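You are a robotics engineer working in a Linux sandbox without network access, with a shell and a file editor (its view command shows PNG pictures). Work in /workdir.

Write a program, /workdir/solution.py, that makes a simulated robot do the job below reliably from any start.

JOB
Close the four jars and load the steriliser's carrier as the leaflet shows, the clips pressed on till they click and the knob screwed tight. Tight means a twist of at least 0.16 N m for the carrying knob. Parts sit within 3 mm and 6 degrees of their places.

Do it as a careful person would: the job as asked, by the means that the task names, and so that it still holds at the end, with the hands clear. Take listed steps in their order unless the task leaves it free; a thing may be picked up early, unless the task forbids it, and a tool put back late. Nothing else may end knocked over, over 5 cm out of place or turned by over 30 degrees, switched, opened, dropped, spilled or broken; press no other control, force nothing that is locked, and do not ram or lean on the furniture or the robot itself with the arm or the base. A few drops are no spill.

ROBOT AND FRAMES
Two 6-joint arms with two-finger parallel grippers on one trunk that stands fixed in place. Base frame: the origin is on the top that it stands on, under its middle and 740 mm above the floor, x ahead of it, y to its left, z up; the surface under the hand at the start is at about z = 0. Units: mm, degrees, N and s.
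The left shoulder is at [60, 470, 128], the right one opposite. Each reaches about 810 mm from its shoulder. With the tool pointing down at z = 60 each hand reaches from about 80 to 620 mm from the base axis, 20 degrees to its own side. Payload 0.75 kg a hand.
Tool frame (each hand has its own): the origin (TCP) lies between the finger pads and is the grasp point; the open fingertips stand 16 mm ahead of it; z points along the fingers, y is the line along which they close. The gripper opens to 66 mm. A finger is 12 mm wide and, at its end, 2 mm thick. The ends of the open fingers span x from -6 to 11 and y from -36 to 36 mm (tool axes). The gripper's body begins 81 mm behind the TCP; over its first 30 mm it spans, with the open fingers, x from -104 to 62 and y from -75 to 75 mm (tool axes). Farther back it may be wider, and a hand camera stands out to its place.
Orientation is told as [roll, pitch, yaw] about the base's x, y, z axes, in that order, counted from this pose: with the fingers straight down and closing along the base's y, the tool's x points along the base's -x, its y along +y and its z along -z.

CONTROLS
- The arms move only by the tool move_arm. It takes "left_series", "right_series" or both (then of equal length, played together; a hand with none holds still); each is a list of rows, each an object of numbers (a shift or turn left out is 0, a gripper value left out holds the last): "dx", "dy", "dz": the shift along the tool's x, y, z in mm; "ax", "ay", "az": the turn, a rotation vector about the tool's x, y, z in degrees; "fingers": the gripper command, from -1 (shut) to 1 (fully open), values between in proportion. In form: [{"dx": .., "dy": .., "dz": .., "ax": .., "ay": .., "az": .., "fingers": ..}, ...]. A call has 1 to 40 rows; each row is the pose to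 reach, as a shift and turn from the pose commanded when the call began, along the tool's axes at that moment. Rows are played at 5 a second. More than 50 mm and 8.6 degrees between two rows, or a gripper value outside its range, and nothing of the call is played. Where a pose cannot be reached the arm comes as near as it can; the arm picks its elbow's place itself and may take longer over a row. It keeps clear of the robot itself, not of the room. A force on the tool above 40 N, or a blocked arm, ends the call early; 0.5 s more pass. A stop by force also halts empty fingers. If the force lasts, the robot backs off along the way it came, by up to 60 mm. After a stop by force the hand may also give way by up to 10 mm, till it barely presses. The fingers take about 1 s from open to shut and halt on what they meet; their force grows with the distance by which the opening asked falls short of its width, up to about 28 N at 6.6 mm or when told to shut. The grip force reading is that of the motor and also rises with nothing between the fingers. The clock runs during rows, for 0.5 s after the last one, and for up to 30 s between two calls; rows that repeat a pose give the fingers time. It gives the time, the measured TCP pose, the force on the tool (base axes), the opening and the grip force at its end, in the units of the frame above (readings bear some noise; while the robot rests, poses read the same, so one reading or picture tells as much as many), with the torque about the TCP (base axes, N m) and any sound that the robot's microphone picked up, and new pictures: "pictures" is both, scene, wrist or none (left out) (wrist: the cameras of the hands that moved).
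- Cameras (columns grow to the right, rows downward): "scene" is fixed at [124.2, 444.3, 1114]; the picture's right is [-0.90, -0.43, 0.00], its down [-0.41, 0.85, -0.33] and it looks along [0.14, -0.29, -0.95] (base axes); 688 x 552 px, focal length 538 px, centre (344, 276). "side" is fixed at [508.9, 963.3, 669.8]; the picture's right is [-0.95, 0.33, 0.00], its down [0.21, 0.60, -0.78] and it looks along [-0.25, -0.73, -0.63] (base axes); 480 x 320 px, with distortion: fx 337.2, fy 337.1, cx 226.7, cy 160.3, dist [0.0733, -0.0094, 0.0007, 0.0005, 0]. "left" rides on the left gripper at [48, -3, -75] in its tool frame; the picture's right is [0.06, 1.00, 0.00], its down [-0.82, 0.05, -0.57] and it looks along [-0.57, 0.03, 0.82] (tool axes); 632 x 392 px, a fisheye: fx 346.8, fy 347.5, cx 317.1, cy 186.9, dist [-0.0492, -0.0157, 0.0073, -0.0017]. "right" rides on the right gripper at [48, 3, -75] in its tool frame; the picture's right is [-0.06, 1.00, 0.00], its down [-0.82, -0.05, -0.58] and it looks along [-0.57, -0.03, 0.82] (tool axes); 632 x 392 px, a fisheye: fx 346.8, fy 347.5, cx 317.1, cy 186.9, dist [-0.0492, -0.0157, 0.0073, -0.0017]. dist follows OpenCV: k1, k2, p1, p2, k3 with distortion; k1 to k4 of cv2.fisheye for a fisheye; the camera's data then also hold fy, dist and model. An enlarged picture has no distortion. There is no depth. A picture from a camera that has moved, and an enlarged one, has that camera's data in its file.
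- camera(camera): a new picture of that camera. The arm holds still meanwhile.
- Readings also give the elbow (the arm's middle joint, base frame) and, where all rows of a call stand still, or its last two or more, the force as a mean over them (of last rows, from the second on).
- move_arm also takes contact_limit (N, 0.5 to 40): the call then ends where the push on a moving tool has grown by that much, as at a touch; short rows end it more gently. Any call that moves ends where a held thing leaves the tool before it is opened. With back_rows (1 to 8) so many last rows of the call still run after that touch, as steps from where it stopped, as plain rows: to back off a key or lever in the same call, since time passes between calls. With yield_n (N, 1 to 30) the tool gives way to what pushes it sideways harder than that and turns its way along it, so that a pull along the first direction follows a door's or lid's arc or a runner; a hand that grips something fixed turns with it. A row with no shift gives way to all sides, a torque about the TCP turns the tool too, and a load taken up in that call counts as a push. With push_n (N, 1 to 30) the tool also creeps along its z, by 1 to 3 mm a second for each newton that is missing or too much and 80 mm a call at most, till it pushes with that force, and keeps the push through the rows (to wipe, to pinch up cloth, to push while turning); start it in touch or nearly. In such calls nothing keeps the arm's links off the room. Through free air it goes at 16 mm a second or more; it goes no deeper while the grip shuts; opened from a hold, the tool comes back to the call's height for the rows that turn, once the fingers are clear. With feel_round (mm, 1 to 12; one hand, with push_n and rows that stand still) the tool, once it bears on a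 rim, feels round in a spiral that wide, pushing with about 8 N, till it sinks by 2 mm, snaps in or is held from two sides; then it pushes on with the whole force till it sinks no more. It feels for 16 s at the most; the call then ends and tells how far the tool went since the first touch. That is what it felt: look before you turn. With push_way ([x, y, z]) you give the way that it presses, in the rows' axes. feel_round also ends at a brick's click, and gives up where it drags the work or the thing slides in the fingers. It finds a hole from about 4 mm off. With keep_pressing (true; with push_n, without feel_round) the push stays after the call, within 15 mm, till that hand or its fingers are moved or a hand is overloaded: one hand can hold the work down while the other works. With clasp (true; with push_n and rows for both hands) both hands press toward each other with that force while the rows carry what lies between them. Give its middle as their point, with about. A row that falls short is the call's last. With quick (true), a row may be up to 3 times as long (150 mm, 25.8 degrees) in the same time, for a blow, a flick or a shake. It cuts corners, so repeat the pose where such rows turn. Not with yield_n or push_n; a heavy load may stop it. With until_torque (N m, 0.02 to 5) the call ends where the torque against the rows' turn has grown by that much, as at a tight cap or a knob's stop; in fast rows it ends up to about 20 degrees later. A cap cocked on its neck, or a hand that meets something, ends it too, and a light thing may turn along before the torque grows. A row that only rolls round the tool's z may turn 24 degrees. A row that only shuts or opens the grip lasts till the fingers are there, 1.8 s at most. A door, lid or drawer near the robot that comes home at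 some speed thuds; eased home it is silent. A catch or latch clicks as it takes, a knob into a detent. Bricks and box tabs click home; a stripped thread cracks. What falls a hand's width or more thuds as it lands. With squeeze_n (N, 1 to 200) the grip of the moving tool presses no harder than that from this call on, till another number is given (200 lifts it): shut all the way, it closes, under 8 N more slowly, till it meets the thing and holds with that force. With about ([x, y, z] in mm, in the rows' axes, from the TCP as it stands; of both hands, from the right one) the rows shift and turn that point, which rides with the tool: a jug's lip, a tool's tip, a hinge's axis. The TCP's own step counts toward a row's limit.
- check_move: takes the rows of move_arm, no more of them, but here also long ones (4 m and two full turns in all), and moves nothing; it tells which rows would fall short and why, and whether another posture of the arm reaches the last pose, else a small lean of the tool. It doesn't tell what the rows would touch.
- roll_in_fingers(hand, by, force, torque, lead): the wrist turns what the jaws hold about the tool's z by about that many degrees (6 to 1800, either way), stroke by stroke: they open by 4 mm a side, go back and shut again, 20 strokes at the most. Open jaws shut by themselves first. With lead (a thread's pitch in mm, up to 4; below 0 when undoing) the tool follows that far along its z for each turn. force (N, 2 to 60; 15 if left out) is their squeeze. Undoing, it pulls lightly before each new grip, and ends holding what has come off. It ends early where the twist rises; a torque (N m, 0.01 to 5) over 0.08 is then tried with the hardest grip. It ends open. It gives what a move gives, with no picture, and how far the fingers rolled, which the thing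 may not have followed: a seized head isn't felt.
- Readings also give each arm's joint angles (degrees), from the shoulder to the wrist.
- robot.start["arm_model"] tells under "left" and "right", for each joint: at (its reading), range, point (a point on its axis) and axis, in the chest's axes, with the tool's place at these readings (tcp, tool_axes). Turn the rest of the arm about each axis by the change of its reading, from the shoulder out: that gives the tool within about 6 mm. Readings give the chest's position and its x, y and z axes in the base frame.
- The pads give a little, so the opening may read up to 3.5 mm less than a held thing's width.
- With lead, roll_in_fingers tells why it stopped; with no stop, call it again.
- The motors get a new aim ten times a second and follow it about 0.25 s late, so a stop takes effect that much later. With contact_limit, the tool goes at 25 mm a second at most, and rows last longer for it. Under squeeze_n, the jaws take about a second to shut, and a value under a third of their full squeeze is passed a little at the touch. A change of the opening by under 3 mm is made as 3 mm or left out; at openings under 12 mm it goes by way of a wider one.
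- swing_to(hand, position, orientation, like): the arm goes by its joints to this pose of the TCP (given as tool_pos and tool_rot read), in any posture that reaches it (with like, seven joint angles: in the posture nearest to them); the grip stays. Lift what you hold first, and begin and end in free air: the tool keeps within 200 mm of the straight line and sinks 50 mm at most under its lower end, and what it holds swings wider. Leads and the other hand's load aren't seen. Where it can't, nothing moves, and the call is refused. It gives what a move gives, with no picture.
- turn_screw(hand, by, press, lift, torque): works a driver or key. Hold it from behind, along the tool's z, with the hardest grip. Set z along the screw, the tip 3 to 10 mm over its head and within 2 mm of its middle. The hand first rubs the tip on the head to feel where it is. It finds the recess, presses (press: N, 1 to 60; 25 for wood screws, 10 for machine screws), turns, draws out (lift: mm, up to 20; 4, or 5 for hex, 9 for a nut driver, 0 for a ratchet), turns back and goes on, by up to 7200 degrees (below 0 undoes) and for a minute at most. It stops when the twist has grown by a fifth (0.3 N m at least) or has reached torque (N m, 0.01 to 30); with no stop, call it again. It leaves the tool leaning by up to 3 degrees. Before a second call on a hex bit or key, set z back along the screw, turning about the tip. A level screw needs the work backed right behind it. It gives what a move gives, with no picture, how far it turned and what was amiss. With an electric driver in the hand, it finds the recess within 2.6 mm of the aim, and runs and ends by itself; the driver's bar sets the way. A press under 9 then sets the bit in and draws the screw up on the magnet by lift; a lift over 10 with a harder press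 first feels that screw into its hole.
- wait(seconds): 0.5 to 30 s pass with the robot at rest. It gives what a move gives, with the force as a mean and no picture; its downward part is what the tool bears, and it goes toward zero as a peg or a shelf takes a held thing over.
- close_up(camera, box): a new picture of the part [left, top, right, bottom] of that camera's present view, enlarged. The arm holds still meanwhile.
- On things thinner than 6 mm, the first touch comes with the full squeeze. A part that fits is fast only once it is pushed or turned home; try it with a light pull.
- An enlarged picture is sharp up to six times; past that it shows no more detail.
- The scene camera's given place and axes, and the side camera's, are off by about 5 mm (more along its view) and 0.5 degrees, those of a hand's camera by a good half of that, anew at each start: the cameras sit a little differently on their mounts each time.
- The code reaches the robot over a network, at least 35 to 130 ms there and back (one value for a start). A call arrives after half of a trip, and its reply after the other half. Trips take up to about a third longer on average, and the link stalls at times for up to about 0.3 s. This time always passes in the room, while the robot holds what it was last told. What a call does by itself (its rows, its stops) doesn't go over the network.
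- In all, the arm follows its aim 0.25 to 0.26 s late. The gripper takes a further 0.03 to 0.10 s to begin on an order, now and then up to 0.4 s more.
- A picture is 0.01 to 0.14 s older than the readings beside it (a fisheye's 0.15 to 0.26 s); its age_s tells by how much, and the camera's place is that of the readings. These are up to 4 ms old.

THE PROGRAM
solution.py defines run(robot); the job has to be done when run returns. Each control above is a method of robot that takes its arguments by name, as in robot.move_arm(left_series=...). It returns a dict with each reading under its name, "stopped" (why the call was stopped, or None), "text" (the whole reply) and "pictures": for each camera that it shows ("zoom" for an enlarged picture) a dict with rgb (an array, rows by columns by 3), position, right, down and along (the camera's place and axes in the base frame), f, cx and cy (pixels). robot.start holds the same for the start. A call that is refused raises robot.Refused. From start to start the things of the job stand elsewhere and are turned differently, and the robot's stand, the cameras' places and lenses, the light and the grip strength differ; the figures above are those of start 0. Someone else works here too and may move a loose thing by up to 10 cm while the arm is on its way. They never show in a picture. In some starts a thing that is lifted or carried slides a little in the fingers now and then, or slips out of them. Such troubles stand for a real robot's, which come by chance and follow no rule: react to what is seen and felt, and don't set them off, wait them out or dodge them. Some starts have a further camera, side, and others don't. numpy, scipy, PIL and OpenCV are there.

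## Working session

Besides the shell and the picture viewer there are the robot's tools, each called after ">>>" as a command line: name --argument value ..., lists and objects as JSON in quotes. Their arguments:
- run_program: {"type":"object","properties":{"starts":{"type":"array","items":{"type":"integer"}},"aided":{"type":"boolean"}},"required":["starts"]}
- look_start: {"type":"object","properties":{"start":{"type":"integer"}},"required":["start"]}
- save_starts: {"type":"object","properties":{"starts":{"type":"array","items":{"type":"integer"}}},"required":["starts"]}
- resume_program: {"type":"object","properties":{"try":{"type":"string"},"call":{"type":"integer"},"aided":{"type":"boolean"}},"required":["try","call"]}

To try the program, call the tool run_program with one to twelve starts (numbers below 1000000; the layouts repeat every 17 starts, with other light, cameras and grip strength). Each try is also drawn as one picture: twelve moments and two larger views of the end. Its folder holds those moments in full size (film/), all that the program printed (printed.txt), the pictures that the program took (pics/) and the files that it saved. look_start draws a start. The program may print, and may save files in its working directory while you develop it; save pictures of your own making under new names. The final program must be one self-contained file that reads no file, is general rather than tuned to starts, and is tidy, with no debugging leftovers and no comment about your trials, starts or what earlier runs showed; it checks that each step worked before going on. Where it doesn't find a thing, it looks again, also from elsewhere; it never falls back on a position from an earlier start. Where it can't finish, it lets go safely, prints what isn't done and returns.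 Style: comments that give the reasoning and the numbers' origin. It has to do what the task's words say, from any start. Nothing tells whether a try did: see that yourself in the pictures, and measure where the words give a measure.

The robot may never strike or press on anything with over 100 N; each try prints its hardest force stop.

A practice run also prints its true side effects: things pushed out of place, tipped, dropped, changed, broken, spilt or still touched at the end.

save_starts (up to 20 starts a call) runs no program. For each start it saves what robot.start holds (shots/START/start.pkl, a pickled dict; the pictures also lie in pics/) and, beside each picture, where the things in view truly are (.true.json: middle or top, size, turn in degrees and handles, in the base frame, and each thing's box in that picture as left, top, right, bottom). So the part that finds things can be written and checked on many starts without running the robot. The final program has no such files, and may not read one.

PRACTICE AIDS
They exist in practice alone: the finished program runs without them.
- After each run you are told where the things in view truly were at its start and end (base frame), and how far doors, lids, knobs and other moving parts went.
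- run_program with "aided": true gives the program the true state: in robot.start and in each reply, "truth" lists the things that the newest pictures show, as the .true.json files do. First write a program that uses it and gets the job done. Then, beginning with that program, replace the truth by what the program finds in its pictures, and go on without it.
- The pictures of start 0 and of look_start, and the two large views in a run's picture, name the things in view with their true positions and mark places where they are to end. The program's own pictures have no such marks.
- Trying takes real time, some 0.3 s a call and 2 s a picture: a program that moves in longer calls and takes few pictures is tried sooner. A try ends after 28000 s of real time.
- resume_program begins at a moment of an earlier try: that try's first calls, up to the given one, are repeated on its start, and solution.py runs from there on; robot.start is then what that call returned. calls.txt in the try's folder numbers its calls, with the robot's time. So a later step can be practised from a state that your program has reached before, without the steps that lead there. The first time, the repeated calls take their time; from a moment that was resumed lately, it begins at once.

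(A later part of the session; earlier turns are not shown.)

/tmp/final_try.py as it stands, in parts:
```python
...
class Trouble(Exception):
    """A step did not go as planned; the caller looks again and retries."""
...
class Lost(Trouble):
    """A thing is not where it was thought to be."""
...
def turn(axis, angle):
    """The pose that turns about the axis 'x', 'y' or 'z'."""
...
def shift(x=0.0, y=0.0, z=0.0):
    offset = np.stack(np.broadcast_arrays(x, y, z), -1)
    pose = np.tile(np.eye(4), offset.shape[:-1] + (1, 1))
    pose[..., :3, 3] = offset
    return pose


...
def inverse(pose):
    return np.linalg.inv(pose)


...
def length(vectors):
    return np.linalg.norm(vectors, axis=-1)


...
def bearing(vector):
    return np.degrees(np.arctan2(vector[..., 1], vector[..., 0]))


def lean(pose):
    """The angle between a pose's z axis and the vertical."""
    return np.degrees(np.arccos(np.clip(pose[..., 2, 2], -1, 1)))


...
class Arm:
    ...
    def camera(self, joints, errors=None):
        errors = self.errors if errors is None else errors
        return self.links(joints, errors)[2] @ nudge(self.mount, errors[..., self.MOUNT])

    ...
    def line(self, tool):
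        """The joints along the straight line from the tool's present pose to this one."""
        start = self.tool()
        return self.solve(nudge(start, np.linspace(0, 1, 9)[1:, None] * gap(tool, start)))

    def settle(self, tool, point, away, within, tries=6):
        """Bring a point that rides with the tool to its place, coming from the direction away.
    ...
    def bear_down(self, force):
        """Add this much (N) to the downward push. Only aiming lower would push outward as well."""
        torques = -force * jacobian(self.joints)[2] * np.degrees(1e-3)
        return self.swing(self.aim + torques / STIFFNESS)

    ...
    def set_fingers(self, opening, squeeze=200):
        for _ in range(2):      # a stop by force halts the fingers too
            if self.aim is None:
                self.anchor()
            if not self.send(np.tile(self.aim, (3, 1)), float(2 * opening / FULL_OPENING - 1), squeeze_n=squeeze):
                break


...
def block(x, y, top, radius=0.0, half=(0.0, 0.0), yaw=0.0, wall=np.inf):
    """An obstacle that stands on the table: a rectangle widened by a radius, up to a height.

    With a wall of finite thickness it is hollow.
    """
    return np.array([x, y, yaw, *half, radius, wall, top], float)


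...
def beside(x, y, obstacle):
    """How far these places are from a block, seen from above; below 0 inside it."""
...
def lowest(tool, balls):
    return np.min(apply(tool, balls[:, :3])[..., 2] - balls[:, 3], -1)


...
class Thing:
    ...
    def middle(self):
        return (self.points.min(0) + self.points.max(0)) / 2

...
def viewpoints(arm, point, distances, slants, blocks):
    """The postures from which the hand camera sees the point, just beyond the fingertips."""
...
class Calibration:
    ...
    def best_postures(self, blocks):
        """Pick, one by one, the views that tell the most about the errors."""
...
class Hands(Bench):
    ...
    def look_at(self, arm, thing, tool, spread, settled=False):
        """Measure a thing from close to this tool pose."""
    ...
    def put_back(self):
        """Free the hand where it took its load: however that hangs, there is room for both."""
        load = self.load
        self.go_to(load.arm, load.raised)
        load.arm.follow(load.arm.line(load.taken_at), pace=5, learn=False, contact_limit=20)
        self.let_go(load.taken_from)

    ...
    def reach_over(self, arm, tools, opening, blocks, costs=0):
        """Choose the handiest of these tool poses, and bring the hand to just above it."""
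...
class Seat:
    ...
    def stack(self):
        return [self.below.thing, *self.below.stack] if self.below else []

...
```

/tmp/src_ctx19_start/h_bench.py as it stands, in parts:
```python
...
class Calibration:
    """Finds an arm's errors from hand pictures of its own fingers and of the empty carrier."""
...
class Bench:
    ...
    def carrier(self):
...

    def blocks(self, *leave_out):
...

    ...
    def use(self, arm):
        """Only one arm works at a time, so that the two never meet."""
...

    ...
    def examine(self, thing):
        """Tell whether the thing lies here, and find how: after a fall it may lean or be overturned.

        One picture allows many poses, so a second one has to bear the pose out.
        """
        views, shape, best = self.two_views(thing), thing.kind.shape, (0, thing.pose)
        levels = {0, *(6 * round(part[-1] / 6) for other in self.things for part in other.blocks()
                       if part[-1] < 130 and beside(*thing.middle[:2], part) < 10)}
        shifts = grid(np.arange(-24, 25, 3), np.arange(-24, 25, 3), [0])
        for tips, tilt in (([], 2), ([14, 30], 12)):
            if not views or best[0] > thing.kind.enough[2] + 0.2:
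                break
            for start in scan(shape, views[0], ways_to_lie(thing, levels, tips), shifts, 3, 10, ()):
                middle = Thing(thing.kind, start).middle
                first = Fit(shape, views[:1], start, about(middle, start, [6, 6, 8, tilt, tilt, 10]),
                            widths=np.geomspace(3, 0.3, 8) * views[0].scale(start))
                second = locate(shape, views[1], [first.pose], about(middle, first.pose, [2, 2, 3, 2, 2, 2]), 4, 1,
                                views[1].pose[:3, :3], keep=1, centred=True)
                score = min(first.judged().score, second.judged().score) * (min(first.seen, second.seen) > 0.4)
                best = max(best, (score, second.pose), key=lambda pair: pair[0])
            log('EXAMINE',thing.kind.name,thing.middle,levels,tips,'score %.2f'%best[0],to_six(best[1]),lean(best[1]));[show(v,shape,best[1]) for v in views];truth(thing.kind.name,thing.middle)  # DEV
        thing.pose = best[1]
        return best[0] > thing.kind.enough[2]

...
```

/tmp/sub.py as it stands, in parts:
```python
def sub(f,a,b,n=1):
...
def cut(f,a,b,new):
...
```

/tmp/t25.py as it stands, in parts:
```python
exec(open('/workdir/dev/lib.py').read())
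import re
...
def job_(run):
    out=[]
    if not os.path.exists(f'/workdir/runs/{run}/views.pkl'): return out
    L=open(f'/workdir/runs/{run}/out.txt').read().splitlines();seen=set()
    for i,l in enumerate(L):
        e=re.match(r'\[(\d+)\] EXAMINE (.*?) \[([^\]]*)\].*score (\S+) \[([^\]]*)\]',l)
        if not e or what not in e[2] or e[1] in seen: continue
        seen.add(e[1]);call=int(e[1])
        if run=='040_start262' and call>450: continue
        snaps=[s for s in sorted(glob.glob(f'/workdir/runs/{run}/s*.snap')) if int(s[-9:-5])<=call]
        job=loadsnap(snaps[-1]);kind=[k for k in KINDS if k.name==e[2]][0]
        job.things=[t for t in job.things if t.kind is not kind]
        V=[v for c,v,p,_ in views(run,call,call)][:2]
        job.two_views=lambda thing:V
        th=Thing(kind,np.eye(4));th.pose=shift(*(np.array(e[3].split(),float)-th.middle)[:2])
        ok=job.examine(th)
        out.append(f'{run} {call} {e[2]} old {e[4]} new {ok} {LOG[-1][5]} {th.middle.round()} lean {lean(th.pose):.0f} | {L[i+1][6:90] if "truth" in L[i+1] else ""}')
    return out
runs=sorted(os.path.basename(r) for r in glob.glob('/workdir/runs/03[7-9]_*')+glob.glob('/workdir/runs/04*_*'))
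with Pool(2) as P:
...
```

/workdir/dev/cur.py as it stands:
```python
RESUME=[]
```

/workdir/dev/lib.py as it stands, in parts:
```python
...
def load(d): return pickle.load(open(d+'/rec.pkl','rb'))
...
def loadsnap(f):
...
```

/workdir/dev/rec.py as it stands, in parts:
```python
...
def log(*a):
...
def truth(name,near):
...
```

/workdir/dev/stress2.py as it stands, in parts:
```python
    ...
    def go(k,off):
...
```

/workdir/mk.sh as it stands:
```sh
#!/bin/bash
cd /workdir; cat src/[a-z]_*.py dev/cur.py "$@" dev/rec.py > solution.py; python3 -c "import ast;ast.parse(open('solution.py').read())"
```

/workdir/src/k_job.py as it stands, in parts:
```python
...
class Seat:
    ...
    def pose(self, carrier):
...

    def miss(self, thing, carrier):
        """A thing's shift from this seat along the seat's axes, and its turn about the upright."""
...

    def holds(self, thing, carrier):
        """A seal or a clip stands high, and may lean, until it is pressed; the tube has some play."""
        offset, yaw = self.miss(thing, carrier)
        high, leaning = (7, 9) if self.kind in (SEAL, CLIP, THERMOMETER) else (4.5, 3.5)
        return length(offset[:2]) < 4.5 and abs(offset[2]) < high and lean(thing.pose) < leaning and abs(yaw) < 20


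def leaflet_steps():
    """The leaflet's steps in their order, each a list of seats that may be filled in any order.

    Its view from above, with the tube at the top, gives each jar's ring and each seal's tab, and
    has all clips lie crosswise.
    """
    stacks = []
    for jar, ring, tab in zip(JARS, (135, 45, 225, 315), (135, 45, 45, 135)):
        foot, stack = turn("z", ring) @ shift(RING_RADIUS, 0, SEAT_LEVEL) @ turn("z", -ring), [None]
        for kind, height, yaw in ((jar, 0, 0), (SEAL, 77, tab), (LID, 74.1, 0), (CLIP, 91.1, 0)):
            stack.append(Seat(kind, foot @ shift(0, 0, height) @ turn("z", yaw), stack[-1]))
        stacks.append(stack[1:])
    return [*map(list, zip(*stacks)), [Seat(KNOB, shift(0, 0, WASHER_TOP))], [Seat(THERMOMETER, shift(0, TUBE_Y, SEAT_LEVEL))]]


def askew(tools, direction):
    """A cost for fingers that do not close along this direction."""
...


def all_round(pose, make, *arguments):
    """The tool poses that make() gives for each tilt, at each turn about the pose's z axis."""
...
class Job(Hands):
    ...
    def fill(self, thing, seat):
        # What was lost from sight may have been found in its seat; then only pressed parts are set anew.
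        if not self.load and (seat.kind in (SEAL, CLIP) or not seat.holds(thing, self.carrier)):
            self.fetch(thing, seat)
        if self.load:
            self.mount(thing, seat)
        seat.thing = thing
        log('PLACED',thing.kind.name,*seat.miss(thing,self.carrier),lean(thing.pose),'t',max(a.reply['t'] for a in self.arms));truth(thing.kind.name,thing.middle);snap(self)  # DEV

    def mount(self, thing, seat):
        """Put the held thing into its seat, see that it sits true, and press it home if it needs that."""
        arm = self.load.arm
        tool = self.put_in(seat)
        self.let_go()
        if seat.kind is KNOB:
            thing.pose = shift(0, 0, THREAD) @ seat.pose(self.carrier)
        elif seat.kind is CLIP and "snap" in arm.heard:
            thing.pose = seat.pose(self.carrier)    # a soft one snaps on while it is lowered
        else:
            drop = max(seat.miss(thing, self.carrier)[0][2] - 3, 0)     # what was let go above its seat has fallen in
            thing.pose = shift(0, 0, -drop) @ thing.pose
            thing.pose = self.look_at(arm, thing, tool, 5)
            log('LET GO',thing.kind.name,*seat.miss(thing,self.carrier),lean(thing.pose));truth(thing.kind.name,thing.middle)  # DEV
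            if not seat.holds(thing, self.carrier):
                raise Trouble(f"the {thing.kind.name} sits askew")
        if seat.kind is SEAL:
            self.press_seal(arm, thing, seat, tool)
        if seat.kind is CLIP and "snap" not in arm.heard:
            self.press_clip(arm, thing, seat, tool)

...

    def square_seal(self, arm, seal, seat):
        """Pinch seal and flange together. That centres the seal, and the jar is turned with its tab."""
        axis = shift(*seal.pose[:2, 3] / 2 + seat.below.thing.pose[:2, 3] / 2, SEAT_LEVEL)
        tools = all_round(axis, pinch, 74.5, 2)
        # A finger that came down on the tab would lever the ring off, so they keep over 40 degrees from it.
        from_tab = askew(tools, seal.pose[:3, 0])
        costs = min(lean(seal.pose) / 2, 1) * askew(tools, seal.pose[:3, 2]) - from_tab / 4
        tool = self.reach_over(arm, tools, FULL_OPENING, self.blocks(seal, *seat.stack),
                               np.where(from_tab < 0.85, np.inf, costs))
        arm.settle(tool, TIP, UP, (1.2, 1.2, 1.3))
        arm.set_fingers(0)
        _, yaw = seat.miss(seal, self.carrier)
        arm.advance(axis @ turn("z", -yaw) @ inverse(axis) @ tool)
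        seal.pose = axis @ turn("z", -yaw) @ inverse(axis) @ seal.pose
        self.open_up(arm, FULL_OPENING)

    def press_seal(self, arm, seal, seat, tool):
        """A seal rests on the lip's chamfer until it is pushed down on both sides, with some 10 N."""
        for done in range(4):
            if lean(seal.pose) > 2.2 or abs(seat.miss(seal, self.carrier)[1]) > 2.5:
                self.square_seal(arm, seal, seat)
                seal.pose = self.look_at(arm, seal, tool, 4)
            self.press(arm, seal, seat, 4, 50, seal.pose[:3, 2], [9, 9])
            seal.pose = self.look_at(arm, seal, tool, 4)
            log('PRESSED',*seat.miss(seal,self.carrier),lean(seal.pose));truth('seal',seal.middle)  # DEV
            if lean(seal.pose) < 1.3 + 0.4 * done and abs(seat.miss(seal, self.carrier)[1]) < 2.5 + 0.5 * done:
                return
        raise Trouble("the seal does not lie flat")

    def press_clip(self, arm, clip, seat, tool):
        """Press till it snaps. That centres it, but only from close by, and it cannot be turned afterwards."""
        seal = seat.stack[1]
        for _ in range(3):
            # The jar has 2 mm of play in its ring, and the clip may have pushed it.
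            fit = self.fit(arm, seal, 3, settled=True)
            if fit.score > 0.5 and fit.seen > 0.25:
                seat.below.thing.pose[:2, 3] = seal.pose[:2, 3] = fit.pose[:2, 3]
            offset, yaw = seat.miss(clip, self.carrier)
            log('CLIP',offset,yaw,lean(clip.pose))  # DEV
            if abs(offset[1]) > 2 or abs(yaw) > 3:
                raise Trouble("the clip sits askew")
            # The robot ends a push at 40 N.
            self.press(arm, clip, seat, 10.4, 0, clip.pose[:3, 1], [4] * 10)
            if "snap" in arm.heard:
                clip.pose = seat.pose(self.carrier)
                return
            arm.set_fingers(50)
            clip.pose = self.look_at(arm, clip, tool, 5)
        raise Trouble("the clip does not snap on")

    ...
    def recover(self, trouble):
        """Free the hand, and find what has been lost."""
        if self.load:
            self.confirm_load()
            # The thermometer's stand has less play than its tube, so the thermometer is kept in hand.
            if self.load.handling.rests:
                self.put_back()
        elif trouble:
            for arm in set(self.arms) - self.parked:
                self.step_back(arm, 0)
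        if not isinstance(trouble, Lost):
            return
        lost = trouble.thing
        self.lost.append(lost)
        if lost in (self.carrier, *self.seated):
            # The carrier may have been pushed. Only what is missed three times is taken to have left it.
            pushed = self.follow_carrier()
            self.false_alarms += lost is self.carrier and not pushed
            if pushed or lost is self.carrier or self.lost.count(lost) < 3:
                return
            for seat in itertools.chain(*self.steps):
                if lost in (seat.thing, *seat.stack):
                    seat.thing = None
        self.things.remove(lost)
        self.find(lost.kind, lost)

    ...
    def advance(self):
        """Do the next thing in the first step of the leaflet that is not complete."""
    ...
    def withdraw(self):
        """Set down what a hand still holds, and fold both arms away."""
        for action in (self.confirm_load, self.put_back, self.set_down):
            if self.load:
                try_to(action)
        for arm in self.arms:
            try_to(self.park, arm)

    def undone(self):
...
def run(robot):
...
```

```bash
cd /workdir && cp -r src /tmp/src_ctx20_start && python3 - <<'EOF'
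exec(open('dev/sub.py').read())
cut('k_job.py','    def holds(self, thing, carrier):','\n\ndef leaflet_steps','''    def holds(self, thing, carrier, pressed=True):
        """What is yet to be pressed home stands high and may lean, and the thermometer's tube has some play."""
        offset, yaw = self.miss(thing, carrier)
        high, leaning = (4.5, 3.5) if pressed and self.kind is not THERMOMETER else (7, 9)
        return length(offset[:2]) < 4.5 and abs(offset[2]) < high and lean(thing.pose) < leaning and abs(yaw) < 20
''')
sub('k_job.py','''        # What was lost from sight may have been found in its seat; then only pressed parts are set anew.
''','''        # What was lost from sight may have been found in its seat; then only seals and clips are set anew.
''')
cut('k_job.py','''            if not seat.holds(thing, self.carrier):
                raise Trouble(f"the {thing.kind.name} sits askew")''','''    def square_seal''','''            if not seat.holds(thing, self.carrier, pressed=seat.kind in JARS):
                raise Trouble(f"the {thing.kind.name} sits askew")
        if seat.kind is SEAL:
            self.true_seal(arm, thing, seat, tool)
        if seat.kind is LID:
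            self.press_lid(arm, thing, seat, tool)
        if seat.kind is CLIP and "snap" not in arm.heard:
            self.press_clip(arm, thing, seat, tool)

    # ----- seals, lids and clips

    def press(self, arm, thing, seat, top, forces, direction=None):
        """Press with the shut fingertips on the thing's top, harder step by step, or till it snaps."""
        flat = shift(*thing.pose[:2, 3], seat.pose(self.carrier)[2, 3])
        tools = all_round(flat if direction is None else flat @ turn("z", bearing(direction)), touch, top)
        costs = 0 if direction is None else askew(tools, direction)
        tool = self.reach_over(arm, tools, 0, self.blocks(thing, *seat.stack), costs)
        arm.settle(shift(0, 0, 8) @ tool, TIP, UP, (0.8, 0.8, 2))
        arm.advance(shift(0, 0, -2) @ tool)
        for force in forces:
            log('  press',arm.miss(tool,TIP),arm.reply[arm.side+'_wrist_force'],arm.reply['stopped'],arm.reply.get('heard'))  # DEV
            if arm.stopped or "snap" in arm.heard:
                break
            arm.bear_down(force)
        log('  press',arm.miss(tool,TIP),arm.reply[arm.side+'_wrist_force'],arm.reply['stopped'],arm.reply.get('heard'))  # DEV
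        arm.go(arm.line(shift(0, 0, 20) @ tool), pace=10)

''')
cut('k_job.py','    def press_seal(','    def press_clip(','''    def true_seal(self, arm, seal, seat, tool):
        """A seal that leans is off centre. Once it is centred, it only rests on the chamfer of the jar's lip."""
        for done in range(4):
            _, yaw = seat.miss(seal, self.carrier)
            if lean(seal.pose) < (5 if done else 2.2) and abs(yaw) < 2.5 + 0.5 * done:
                return
            self.square_seal(arm, seal, seat)
            seal.pose = self.look_at(arm, seal, tool, 4)
            log('SQUARED',*seat.miss(seal,self.carrier),lean(seal.pose));truth('seal',seal.middle)  # DEV
        raise Trouble("the seal does not sit true")

    def press_lid(self, arm, lid, seat, tool):
        """Push the seal home round the lip, which takes some 10 N. On the bare ring the fingertips would slip."""
        for _ in range(3):
            self.press(arm, lid, seat, 17, [7, 7])
            arm.set_fingers(FULL_OPENING)
            lid.pose = self.look_at(arm, lid, tool, 4)
            log('PRESSED',*seat.miss(lid,self.carrier),lean(lid.pose));truth('lid',lid.middle);truth('seal',lid.middle)  # DEV
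            if seat.holds(lid, self.carrier):
                return
        raise Trouble("the lid does not lie flat")

''')
sub('k_job.py','self.press(arm, clip, seat, 10.4, 0, clip.pose[:3, 1], [4] * 10)','self.press(arm, clip, seat, 10.4, [4] * 10, clip.pose[:3, 1])')
sub('k_job.py','''            if self.load.handling.rests:
                self.put_back()
''','''            thing, rests = self.load.thing, self.load.handling.rests
            if rests:
                self.put_back()
                # What leant on something will hardly do so in the same way again.
                if np.abs(lean(np.array(rests)) - lean(thing.pose)).min() > 7:
                    raise Lost(thing, "may lie otherwise now")
''')
sub('h_bench.py','''        levels = {0, *(6 * round(part[-1] / 6) for other in self.things for part in other.blocks()
                       if part[-1] < 130 and beside(*thing.middle[:2], part) < 10)}''','''        # It may lie on anything near it, even across the 36 mm between two jars.
        levels = {0, *(6 * round(part[-1] / 6) for other in self.things for part in other.blocks()
                       if part[-1] < 130 and beside(*thing.middle[:2], part) < 24)}''')
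sub('h_bench.py','''        for arm in self.arms:
            self.use(arm)
            Calibration(arm, self.carrier.pose).run(self.blocks())''','''        # Should someone push the carrier meanwhile, its post may come to stand anywhere within 10 cm.
        post = block(*self.carrier.pose[:2, 3], WASHER_TOP, 105)
        for arm in self.arms:
            self.use(arm)
            Calibration(arm, self.carrier.pose).run([*self.blocks(), post])''')
EOF
grep -n "class Lost" -A8 src/*.py; grep -n "def truth" -A12 dev/rec.py; cat dev/rec.py | wc -l
```

```text
src/a_geometry.py:25:class Lost(Trouble):
src/a_geometry.py-26-    """A thing is not where it was thought to be."""
src/a_geometry.py-27-
src/a_geometry.py-28-    def __init__(self, thing, how="is not where it was"):
src/a_geometry.py-29-        super().__init__(f"the {thing.kind.name} {how}")
src/a_geometry.py-30-        self.thing = thing
src/a_geometry.py-31-
src/a_geometry.py-32-
src/a_geometry.py-33-# ---------------------------------------------------------------------------------------------
59:def truth(name,near):
60-    ts=[t for t in (_rec.truth or []) if name.split()[-1] in t['name']]
61-    if ts: t=min(ts,key=lambda t:length(np.array(t['centre'])-near));log('   truth',t['name'],t['centre'],t['yaw'],t['tilt'],t['foot_top_z'])
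62-_run=run
63-def run(robot):
64-    global _rec
65-    _rec=_Rec(robot)
66-    try: _run(_rec)
67-    except Exception:
68-        log(_tb.format_exc());print(_tb.format_exc()[-400:])
69-    finally:
70-        log('real time',round(_tm.time()-_t0),'cpu',round(_tm.process_time()),'peak',__import__('resource').getrusage(0).ru_maxrss//1024)
71-        _pk.dump((_strip(robot.start),_rec.calls,SAVE),open('rec.pkl','wb'))
89
```

```bash
cd /workdir && cat > /tmp/t50.py <<'EOF'
exec(open('/workdir/dev/lib.py').read())
def log(*a): pass
for run in sorted(glob.glob('/workdir/runs/050_*'))+sorted(glob.glob('/workdir/runs/047_*'))[:5]:
    job=loadsnap(sorted(glob.glob(run+'/s*.snap'))[0])
    post=block(*job.carrier.pose[:2,3],WASHER_TOP,105)
    line=os.path.basename(run)
    for arm in job.arms:
        for blocks in (job.blocks(),[*job.blocks(),post],[*job.blocks(),ANYWHERE]):
            c=Calibration(arm,job.carrier.pose)
            n=len(viewpoints(arm,c.carrier[:3,3]+[0,0,30],[260,330],[10,25,40],blocks))
            P=np.array(c.best_postures(blocks))
            seen=[inverse(arm.camera(P,arm.errors+0.01*way))@c.carrier for way in (0,*c.doubt)]
            sl=np.stack([gap(p,seen[0])/0.01/c.MODEL_ERROR for p in seen[1:]],-1)
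            K=np.eye(24)+(np.swapaxes(sl,1,2)@sl).sum(0)
            line+=' | %d %.1f low %.0f'%(n,np.linalg.slogdet(K)[1],lowest(arm.tool(P),OPEN_HAND).min())
    print(line)
EOF
python3 /tmp/t50.py; sed -i "s#glob.glob('/workdir/runs/03\[7-9\]_\*')+glob.glob('/workdir/runs/04\*_\*')#glob.glob('/workdir/runs/04[4-9]_*')+glob.glob('/workdir/runs/050_*')#" /tmp/t25.py; time python3 /tmp/t25.py seal
```

```text
050_start306 | 218 126.2 low 91 | 149 125.4 low 144 | 44 113.5 low 226 | 116 123.1 low 114 | 74 122.1 low 146 | 17 106.6 low 225
050_start307 | 229 126.2 low 114 | 173 125.7 low 145 | 55 115.3 low 225 | 178 125.0 low 113 | 132 123.7 low 167 | 42 113.6 low 226
050_start308 | 105 122.3 low 90 | 62 122.3 low 144 | 13 105.7 low 225 | 191 125.0 low 91 | 139 124.5 low 156 | 38 112.5 low 225
050_start309 | 281 126.9 low 125 | 210 126.4 low 145 | 65 116.0 low 225 | 89 121.9 low 157 | 56 121.3 low 166 | 10 103.6 low 225
050_start310 | 276 126.9 low 91 | 202 126.0 low 145 | 58 115.2 low 225 | 91 122.1 low 145 | 58 122.1 low 145 | 8 101.9 low 226
050_start311 | 251 126.4 low 115 | 182 126.0 low 147 | 51 114.9 low 226 | 109 122.8 low 126 | 70 121.5 low 158 | 18 106.7 low 226
050_start312 | 245 126.5 low 113 | 176 126.0 low 156 | 51 114.3 low 226 | 127 123.0 low 135 | 82 122.4 low 145 | 19 107.1 low 226
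050_start313 | 171 125.3 low 117 | 111 125.0 low 144 | 27 111.1 low 225 | 133 124.0 low 117 | 87 123.7 low 145 | 18 108.7 low 225
050_start314 | 232 126.5 low 93 | 162 125.5 low 167 | 45 114.6 low 226 | 102 122.6 low 119 | 66 122.4 low 168 | 15 107.0 low 226
050_start315 | 213 125.9 low 91 | 144 124.4 low 145 | 41 113.9 low 226 | 95 121.6 low 117 | 61 120.9 low 167 | 12 105.7 low 225
050_start316 | 192 125.8 low 113 | 131 125.1 low 167 | 38 113.1 low 226 | 166 125.7 low 114 | 119 124.6 low 146 | 37 113.1 low 226
050_start317 | 130 124.3 low 93 | 82 122.9 low 146 | 17 106.6 low 226 | 208 125.4 low 93 | 148 124.5 low 158 | 41 113.7 low 226
047_start294 | 254 126.4 low 125 | 179 125.9 low 144 | 54 115.6 low 225 | 112 123.3 low 125 | 73 121.9 low 167 | 18 106.7 low 225
047_start295 | 247 127.1 low 114 | 172 125.8 low 167 | 46 113.5 low 226 | 128 122.9 low 135 | 79 122.4 low 144 | 19 107.1 low 225
047_start296 | 168 124.3 low 113 | 111 124.0 low 145 | 27 111.0 low 225 | 150 124.4 low 117 | 97 123.0 low 145 | 21 109.9 low 225
047_start297 | 233 126.5 low 92 | 163 125.5 low 157 | 45 114.6 low 225 | 103 122.3 low 117 | 65 122.0 low 166 | 16 107.0 low 225
047_start298 | 217 126.2 low 91 | 152 125.5 low 145 | 43 113.5 low 226 | 98 121.6 low 114 | 63 121.8 low 157 | 13 106.2 low 226
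046_start283 453 seal old 0.91 new True score 0.91 [ 309. -250.    0.] lean 0 |    truth rubber seal [298.0, -242.0, 2.0] 29.0 180 [0.0, 4.0]
046_start285 431 seal old 0.93 new True score 0.93 [ 99. 150.   1.] lean 1 |    truth rubber seal [107.0, 149.0, 2.0] -61.0 0 [0.0, 4.0]
046_start293 368 seal old 0.92 new True score 0.92 [ 378. -133.    4.] lean 8 |    truth rubber seal [370.0, -137.0, 6.0] -128.0 172 [-2.0, 14.0]
046_start293 443 seal old 0.90 new True score 0.90 [ 318. -283.   17.] lean 0 |    truth rubber seal [313.0, -285.0, 18.0] -178.0 0 [16.0, 20.0]
047_start301 320 seal old 0.11 new False score 0.11 [367. -11. 105.] lean 34 |    truth rubber seal [299.0, -4.0, 92.0] 44.0 0 [90.0, 94.0]
047_start301 346 seal old 0.21 new False score 0.21 [359. -55.  21.] lean 2 |    truth rubber seal [357.0, -67.0, 22.0] 130.0 141 [-6.0, 51.0]
047_start301 352 seal old 0.96 new True score 0.96 [295.   6.  91.] lean 0 |    truth rubber seal [299.0, -4.0, 92.0] 44.0 0 [90.0, 94.0]
047_start301 563 seal old 0.06 new False score 0.08 [294.  77.  15.] lean 30 |    truth rubber seal [299.0, -4.0, 92.0] 44.0 0 [90.0, 94.0]
047_start301 587 seal old 0.07 new False score 0.06 [401. -33.  18.] lean 0 |    truth rubber seal [357.0, -67.0, 22.0] 130.0 141 [-6.0, 51.0]
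047_start301 593 seal old 0.92 new True score 0.92 [385.   6.  92.] lean 0 |    truth rubber seal [357.0, -67.0, 22.0] 130.0 141 [-6.0, 51.0]
047_start301 599 seal old 0.96 new True score 0.96 [295.   6.  91.] lean 0 |    truth rubber seal [299.0, -4.0, 92.0] 44.0 0 [90.0, 94.0]
047_start301 685 seal old 0.17 new True score 0.90 [360. -55.  20.] lean 39 |    truth rubber seal [357.0, -67.0, 22.0] 130.0 141 [-6.0, 51.0]
047_start301 740 seal old 0.94 new True score 0.94 [ 18. 149.   0.] lean 0 |    truth rubber seal [21.0, 137.0, 2.0] -88.0 180 [0.0, 4.0]
047_start301 823 seal old 0.92 new True score 0.92 [385.   6.  92.] lean 0 |    truth rubber seal [384.0, -5.0, 92.0] 134.0 0 [90.0, 94.0]
047_start301 829 seal old 0.96 new True score 0.96 [295.   6.  91.] lean 0 |    truth rubber seal [299.0, -4.0, 92.0] 44.0 0 [90.0, 94.0]
050_start308 332 seal old 0.08 new False score 0.09 [301. -69.  14.] lean 1 |    truth rubber seal [344.0, -70.0, 60.0] 76.0 69 [21.0, 99.0]
050_start308 829 seal old 0.80 new True score 0.79 [393. -92.  92.] lean 0 |    truth rubber seal [385.0, -94.0, 92.0] -55.0 0 [90.0, 94.0]
050_start308 835 seal old 0.66 new True score 0.66 [306. -73.  95.] lean 0 |    truth rubber seal [284.0, -72.0, 92.0] 179.0 0 [90.0, 94.0]
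050_start313 667 seal old 0.88 new True score 0.88 [ 224. -185.    4.] lean 8 |    truth rubber seal [218.0, -184.0, 6.0] -51.0 8 [-2.0, 13.0]
050_start313 735 seal old 0.13 new True score 0.54 [430.  37.  99.] lean 37 |    truth rubber seal [422.0, 44.0, 102.0] 35.0 37 [79.0, 125.0]
050_start313 815 seal old 0.09 new True score 0.81 [433.  42.  94.] lean 0 |    truth rubber seal [422.0, 48.0, 95.0] 40.0 0 [93.0, 97.0]
050_start313 841 seal old 0.97 new True score 0.97 [376. -35.  91.] lean 1 |    truth rubber seal [365.0, -28.0, 93.0] 41.0 1 [90.0, 95.0]
050_start313 852 seal old 0.06 new False score 0.09 [481.  39.  27.] lean 31 |    truth rubber seal [422.0, 48.0, 95.0] 40.0 0 [93.0, 97.0]
050_start313 864 seal old 0.76 new True score 0.76 [468. -40.  92.] lean 1 |    truth rubber seal [459.0, -40.0, 92.0] -46.0 0 [90.0, 94.0]
050_start313 871 seal old 0.93 new True score 0.93 [373. -34.  91.] lean 1 |    truth rubber seal [365.0, -28.0, 93.0] 41.0 1 [90.0, 95.0]
050_start313 1005 seal old 0.66 new True score 0.76 [468. -40.  92.] lean 0 |     truth rubber seal [459.0, -40.0, 92.0] -46.0 0 [90.0, 94.0]
050_start313 1012 seal old 0.94 new True score 0.94 [373. -34.  91.] lean 1 |     truth rubber seal [365.0, -28.0, 93.0] 41.0 1 [90.0, 95.0]
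050_start316 339 seal old 0.13 new False score 0.15 [296. -28. 106.] lean 39 |    truth rubber seal [270.0, 2.0, 56.0] -175.0 73 [14.0, 99.0]
050_start316 364 seal old 0.09 new False score 0.09 [409. -93.  93.] lean 1 |    truth rubber seal [391.0, -50.0, 92.0] -45.0 0 [90.0, 94.0]
050_start316 372 seal old 0.15 new False score 0.17 [282. -22.  23.] lean 32 |    truth rubber seal [270.0, 2.0, 56.0] -175.0 73 [14.0, 99.0]
050_start316 455 seal old 0.12 new False score 0.12 [289. -22.  31.] lean 1 |    truth rubber seal [270.0, 2.0, 56.0] -175.0 73 [14.0, 99.0]
real	3m15.578s
user	5m17.667s
sys	0m3.319s
```

```bash
cd /workdir && ./mk.sh
```

```text
(no output)
```

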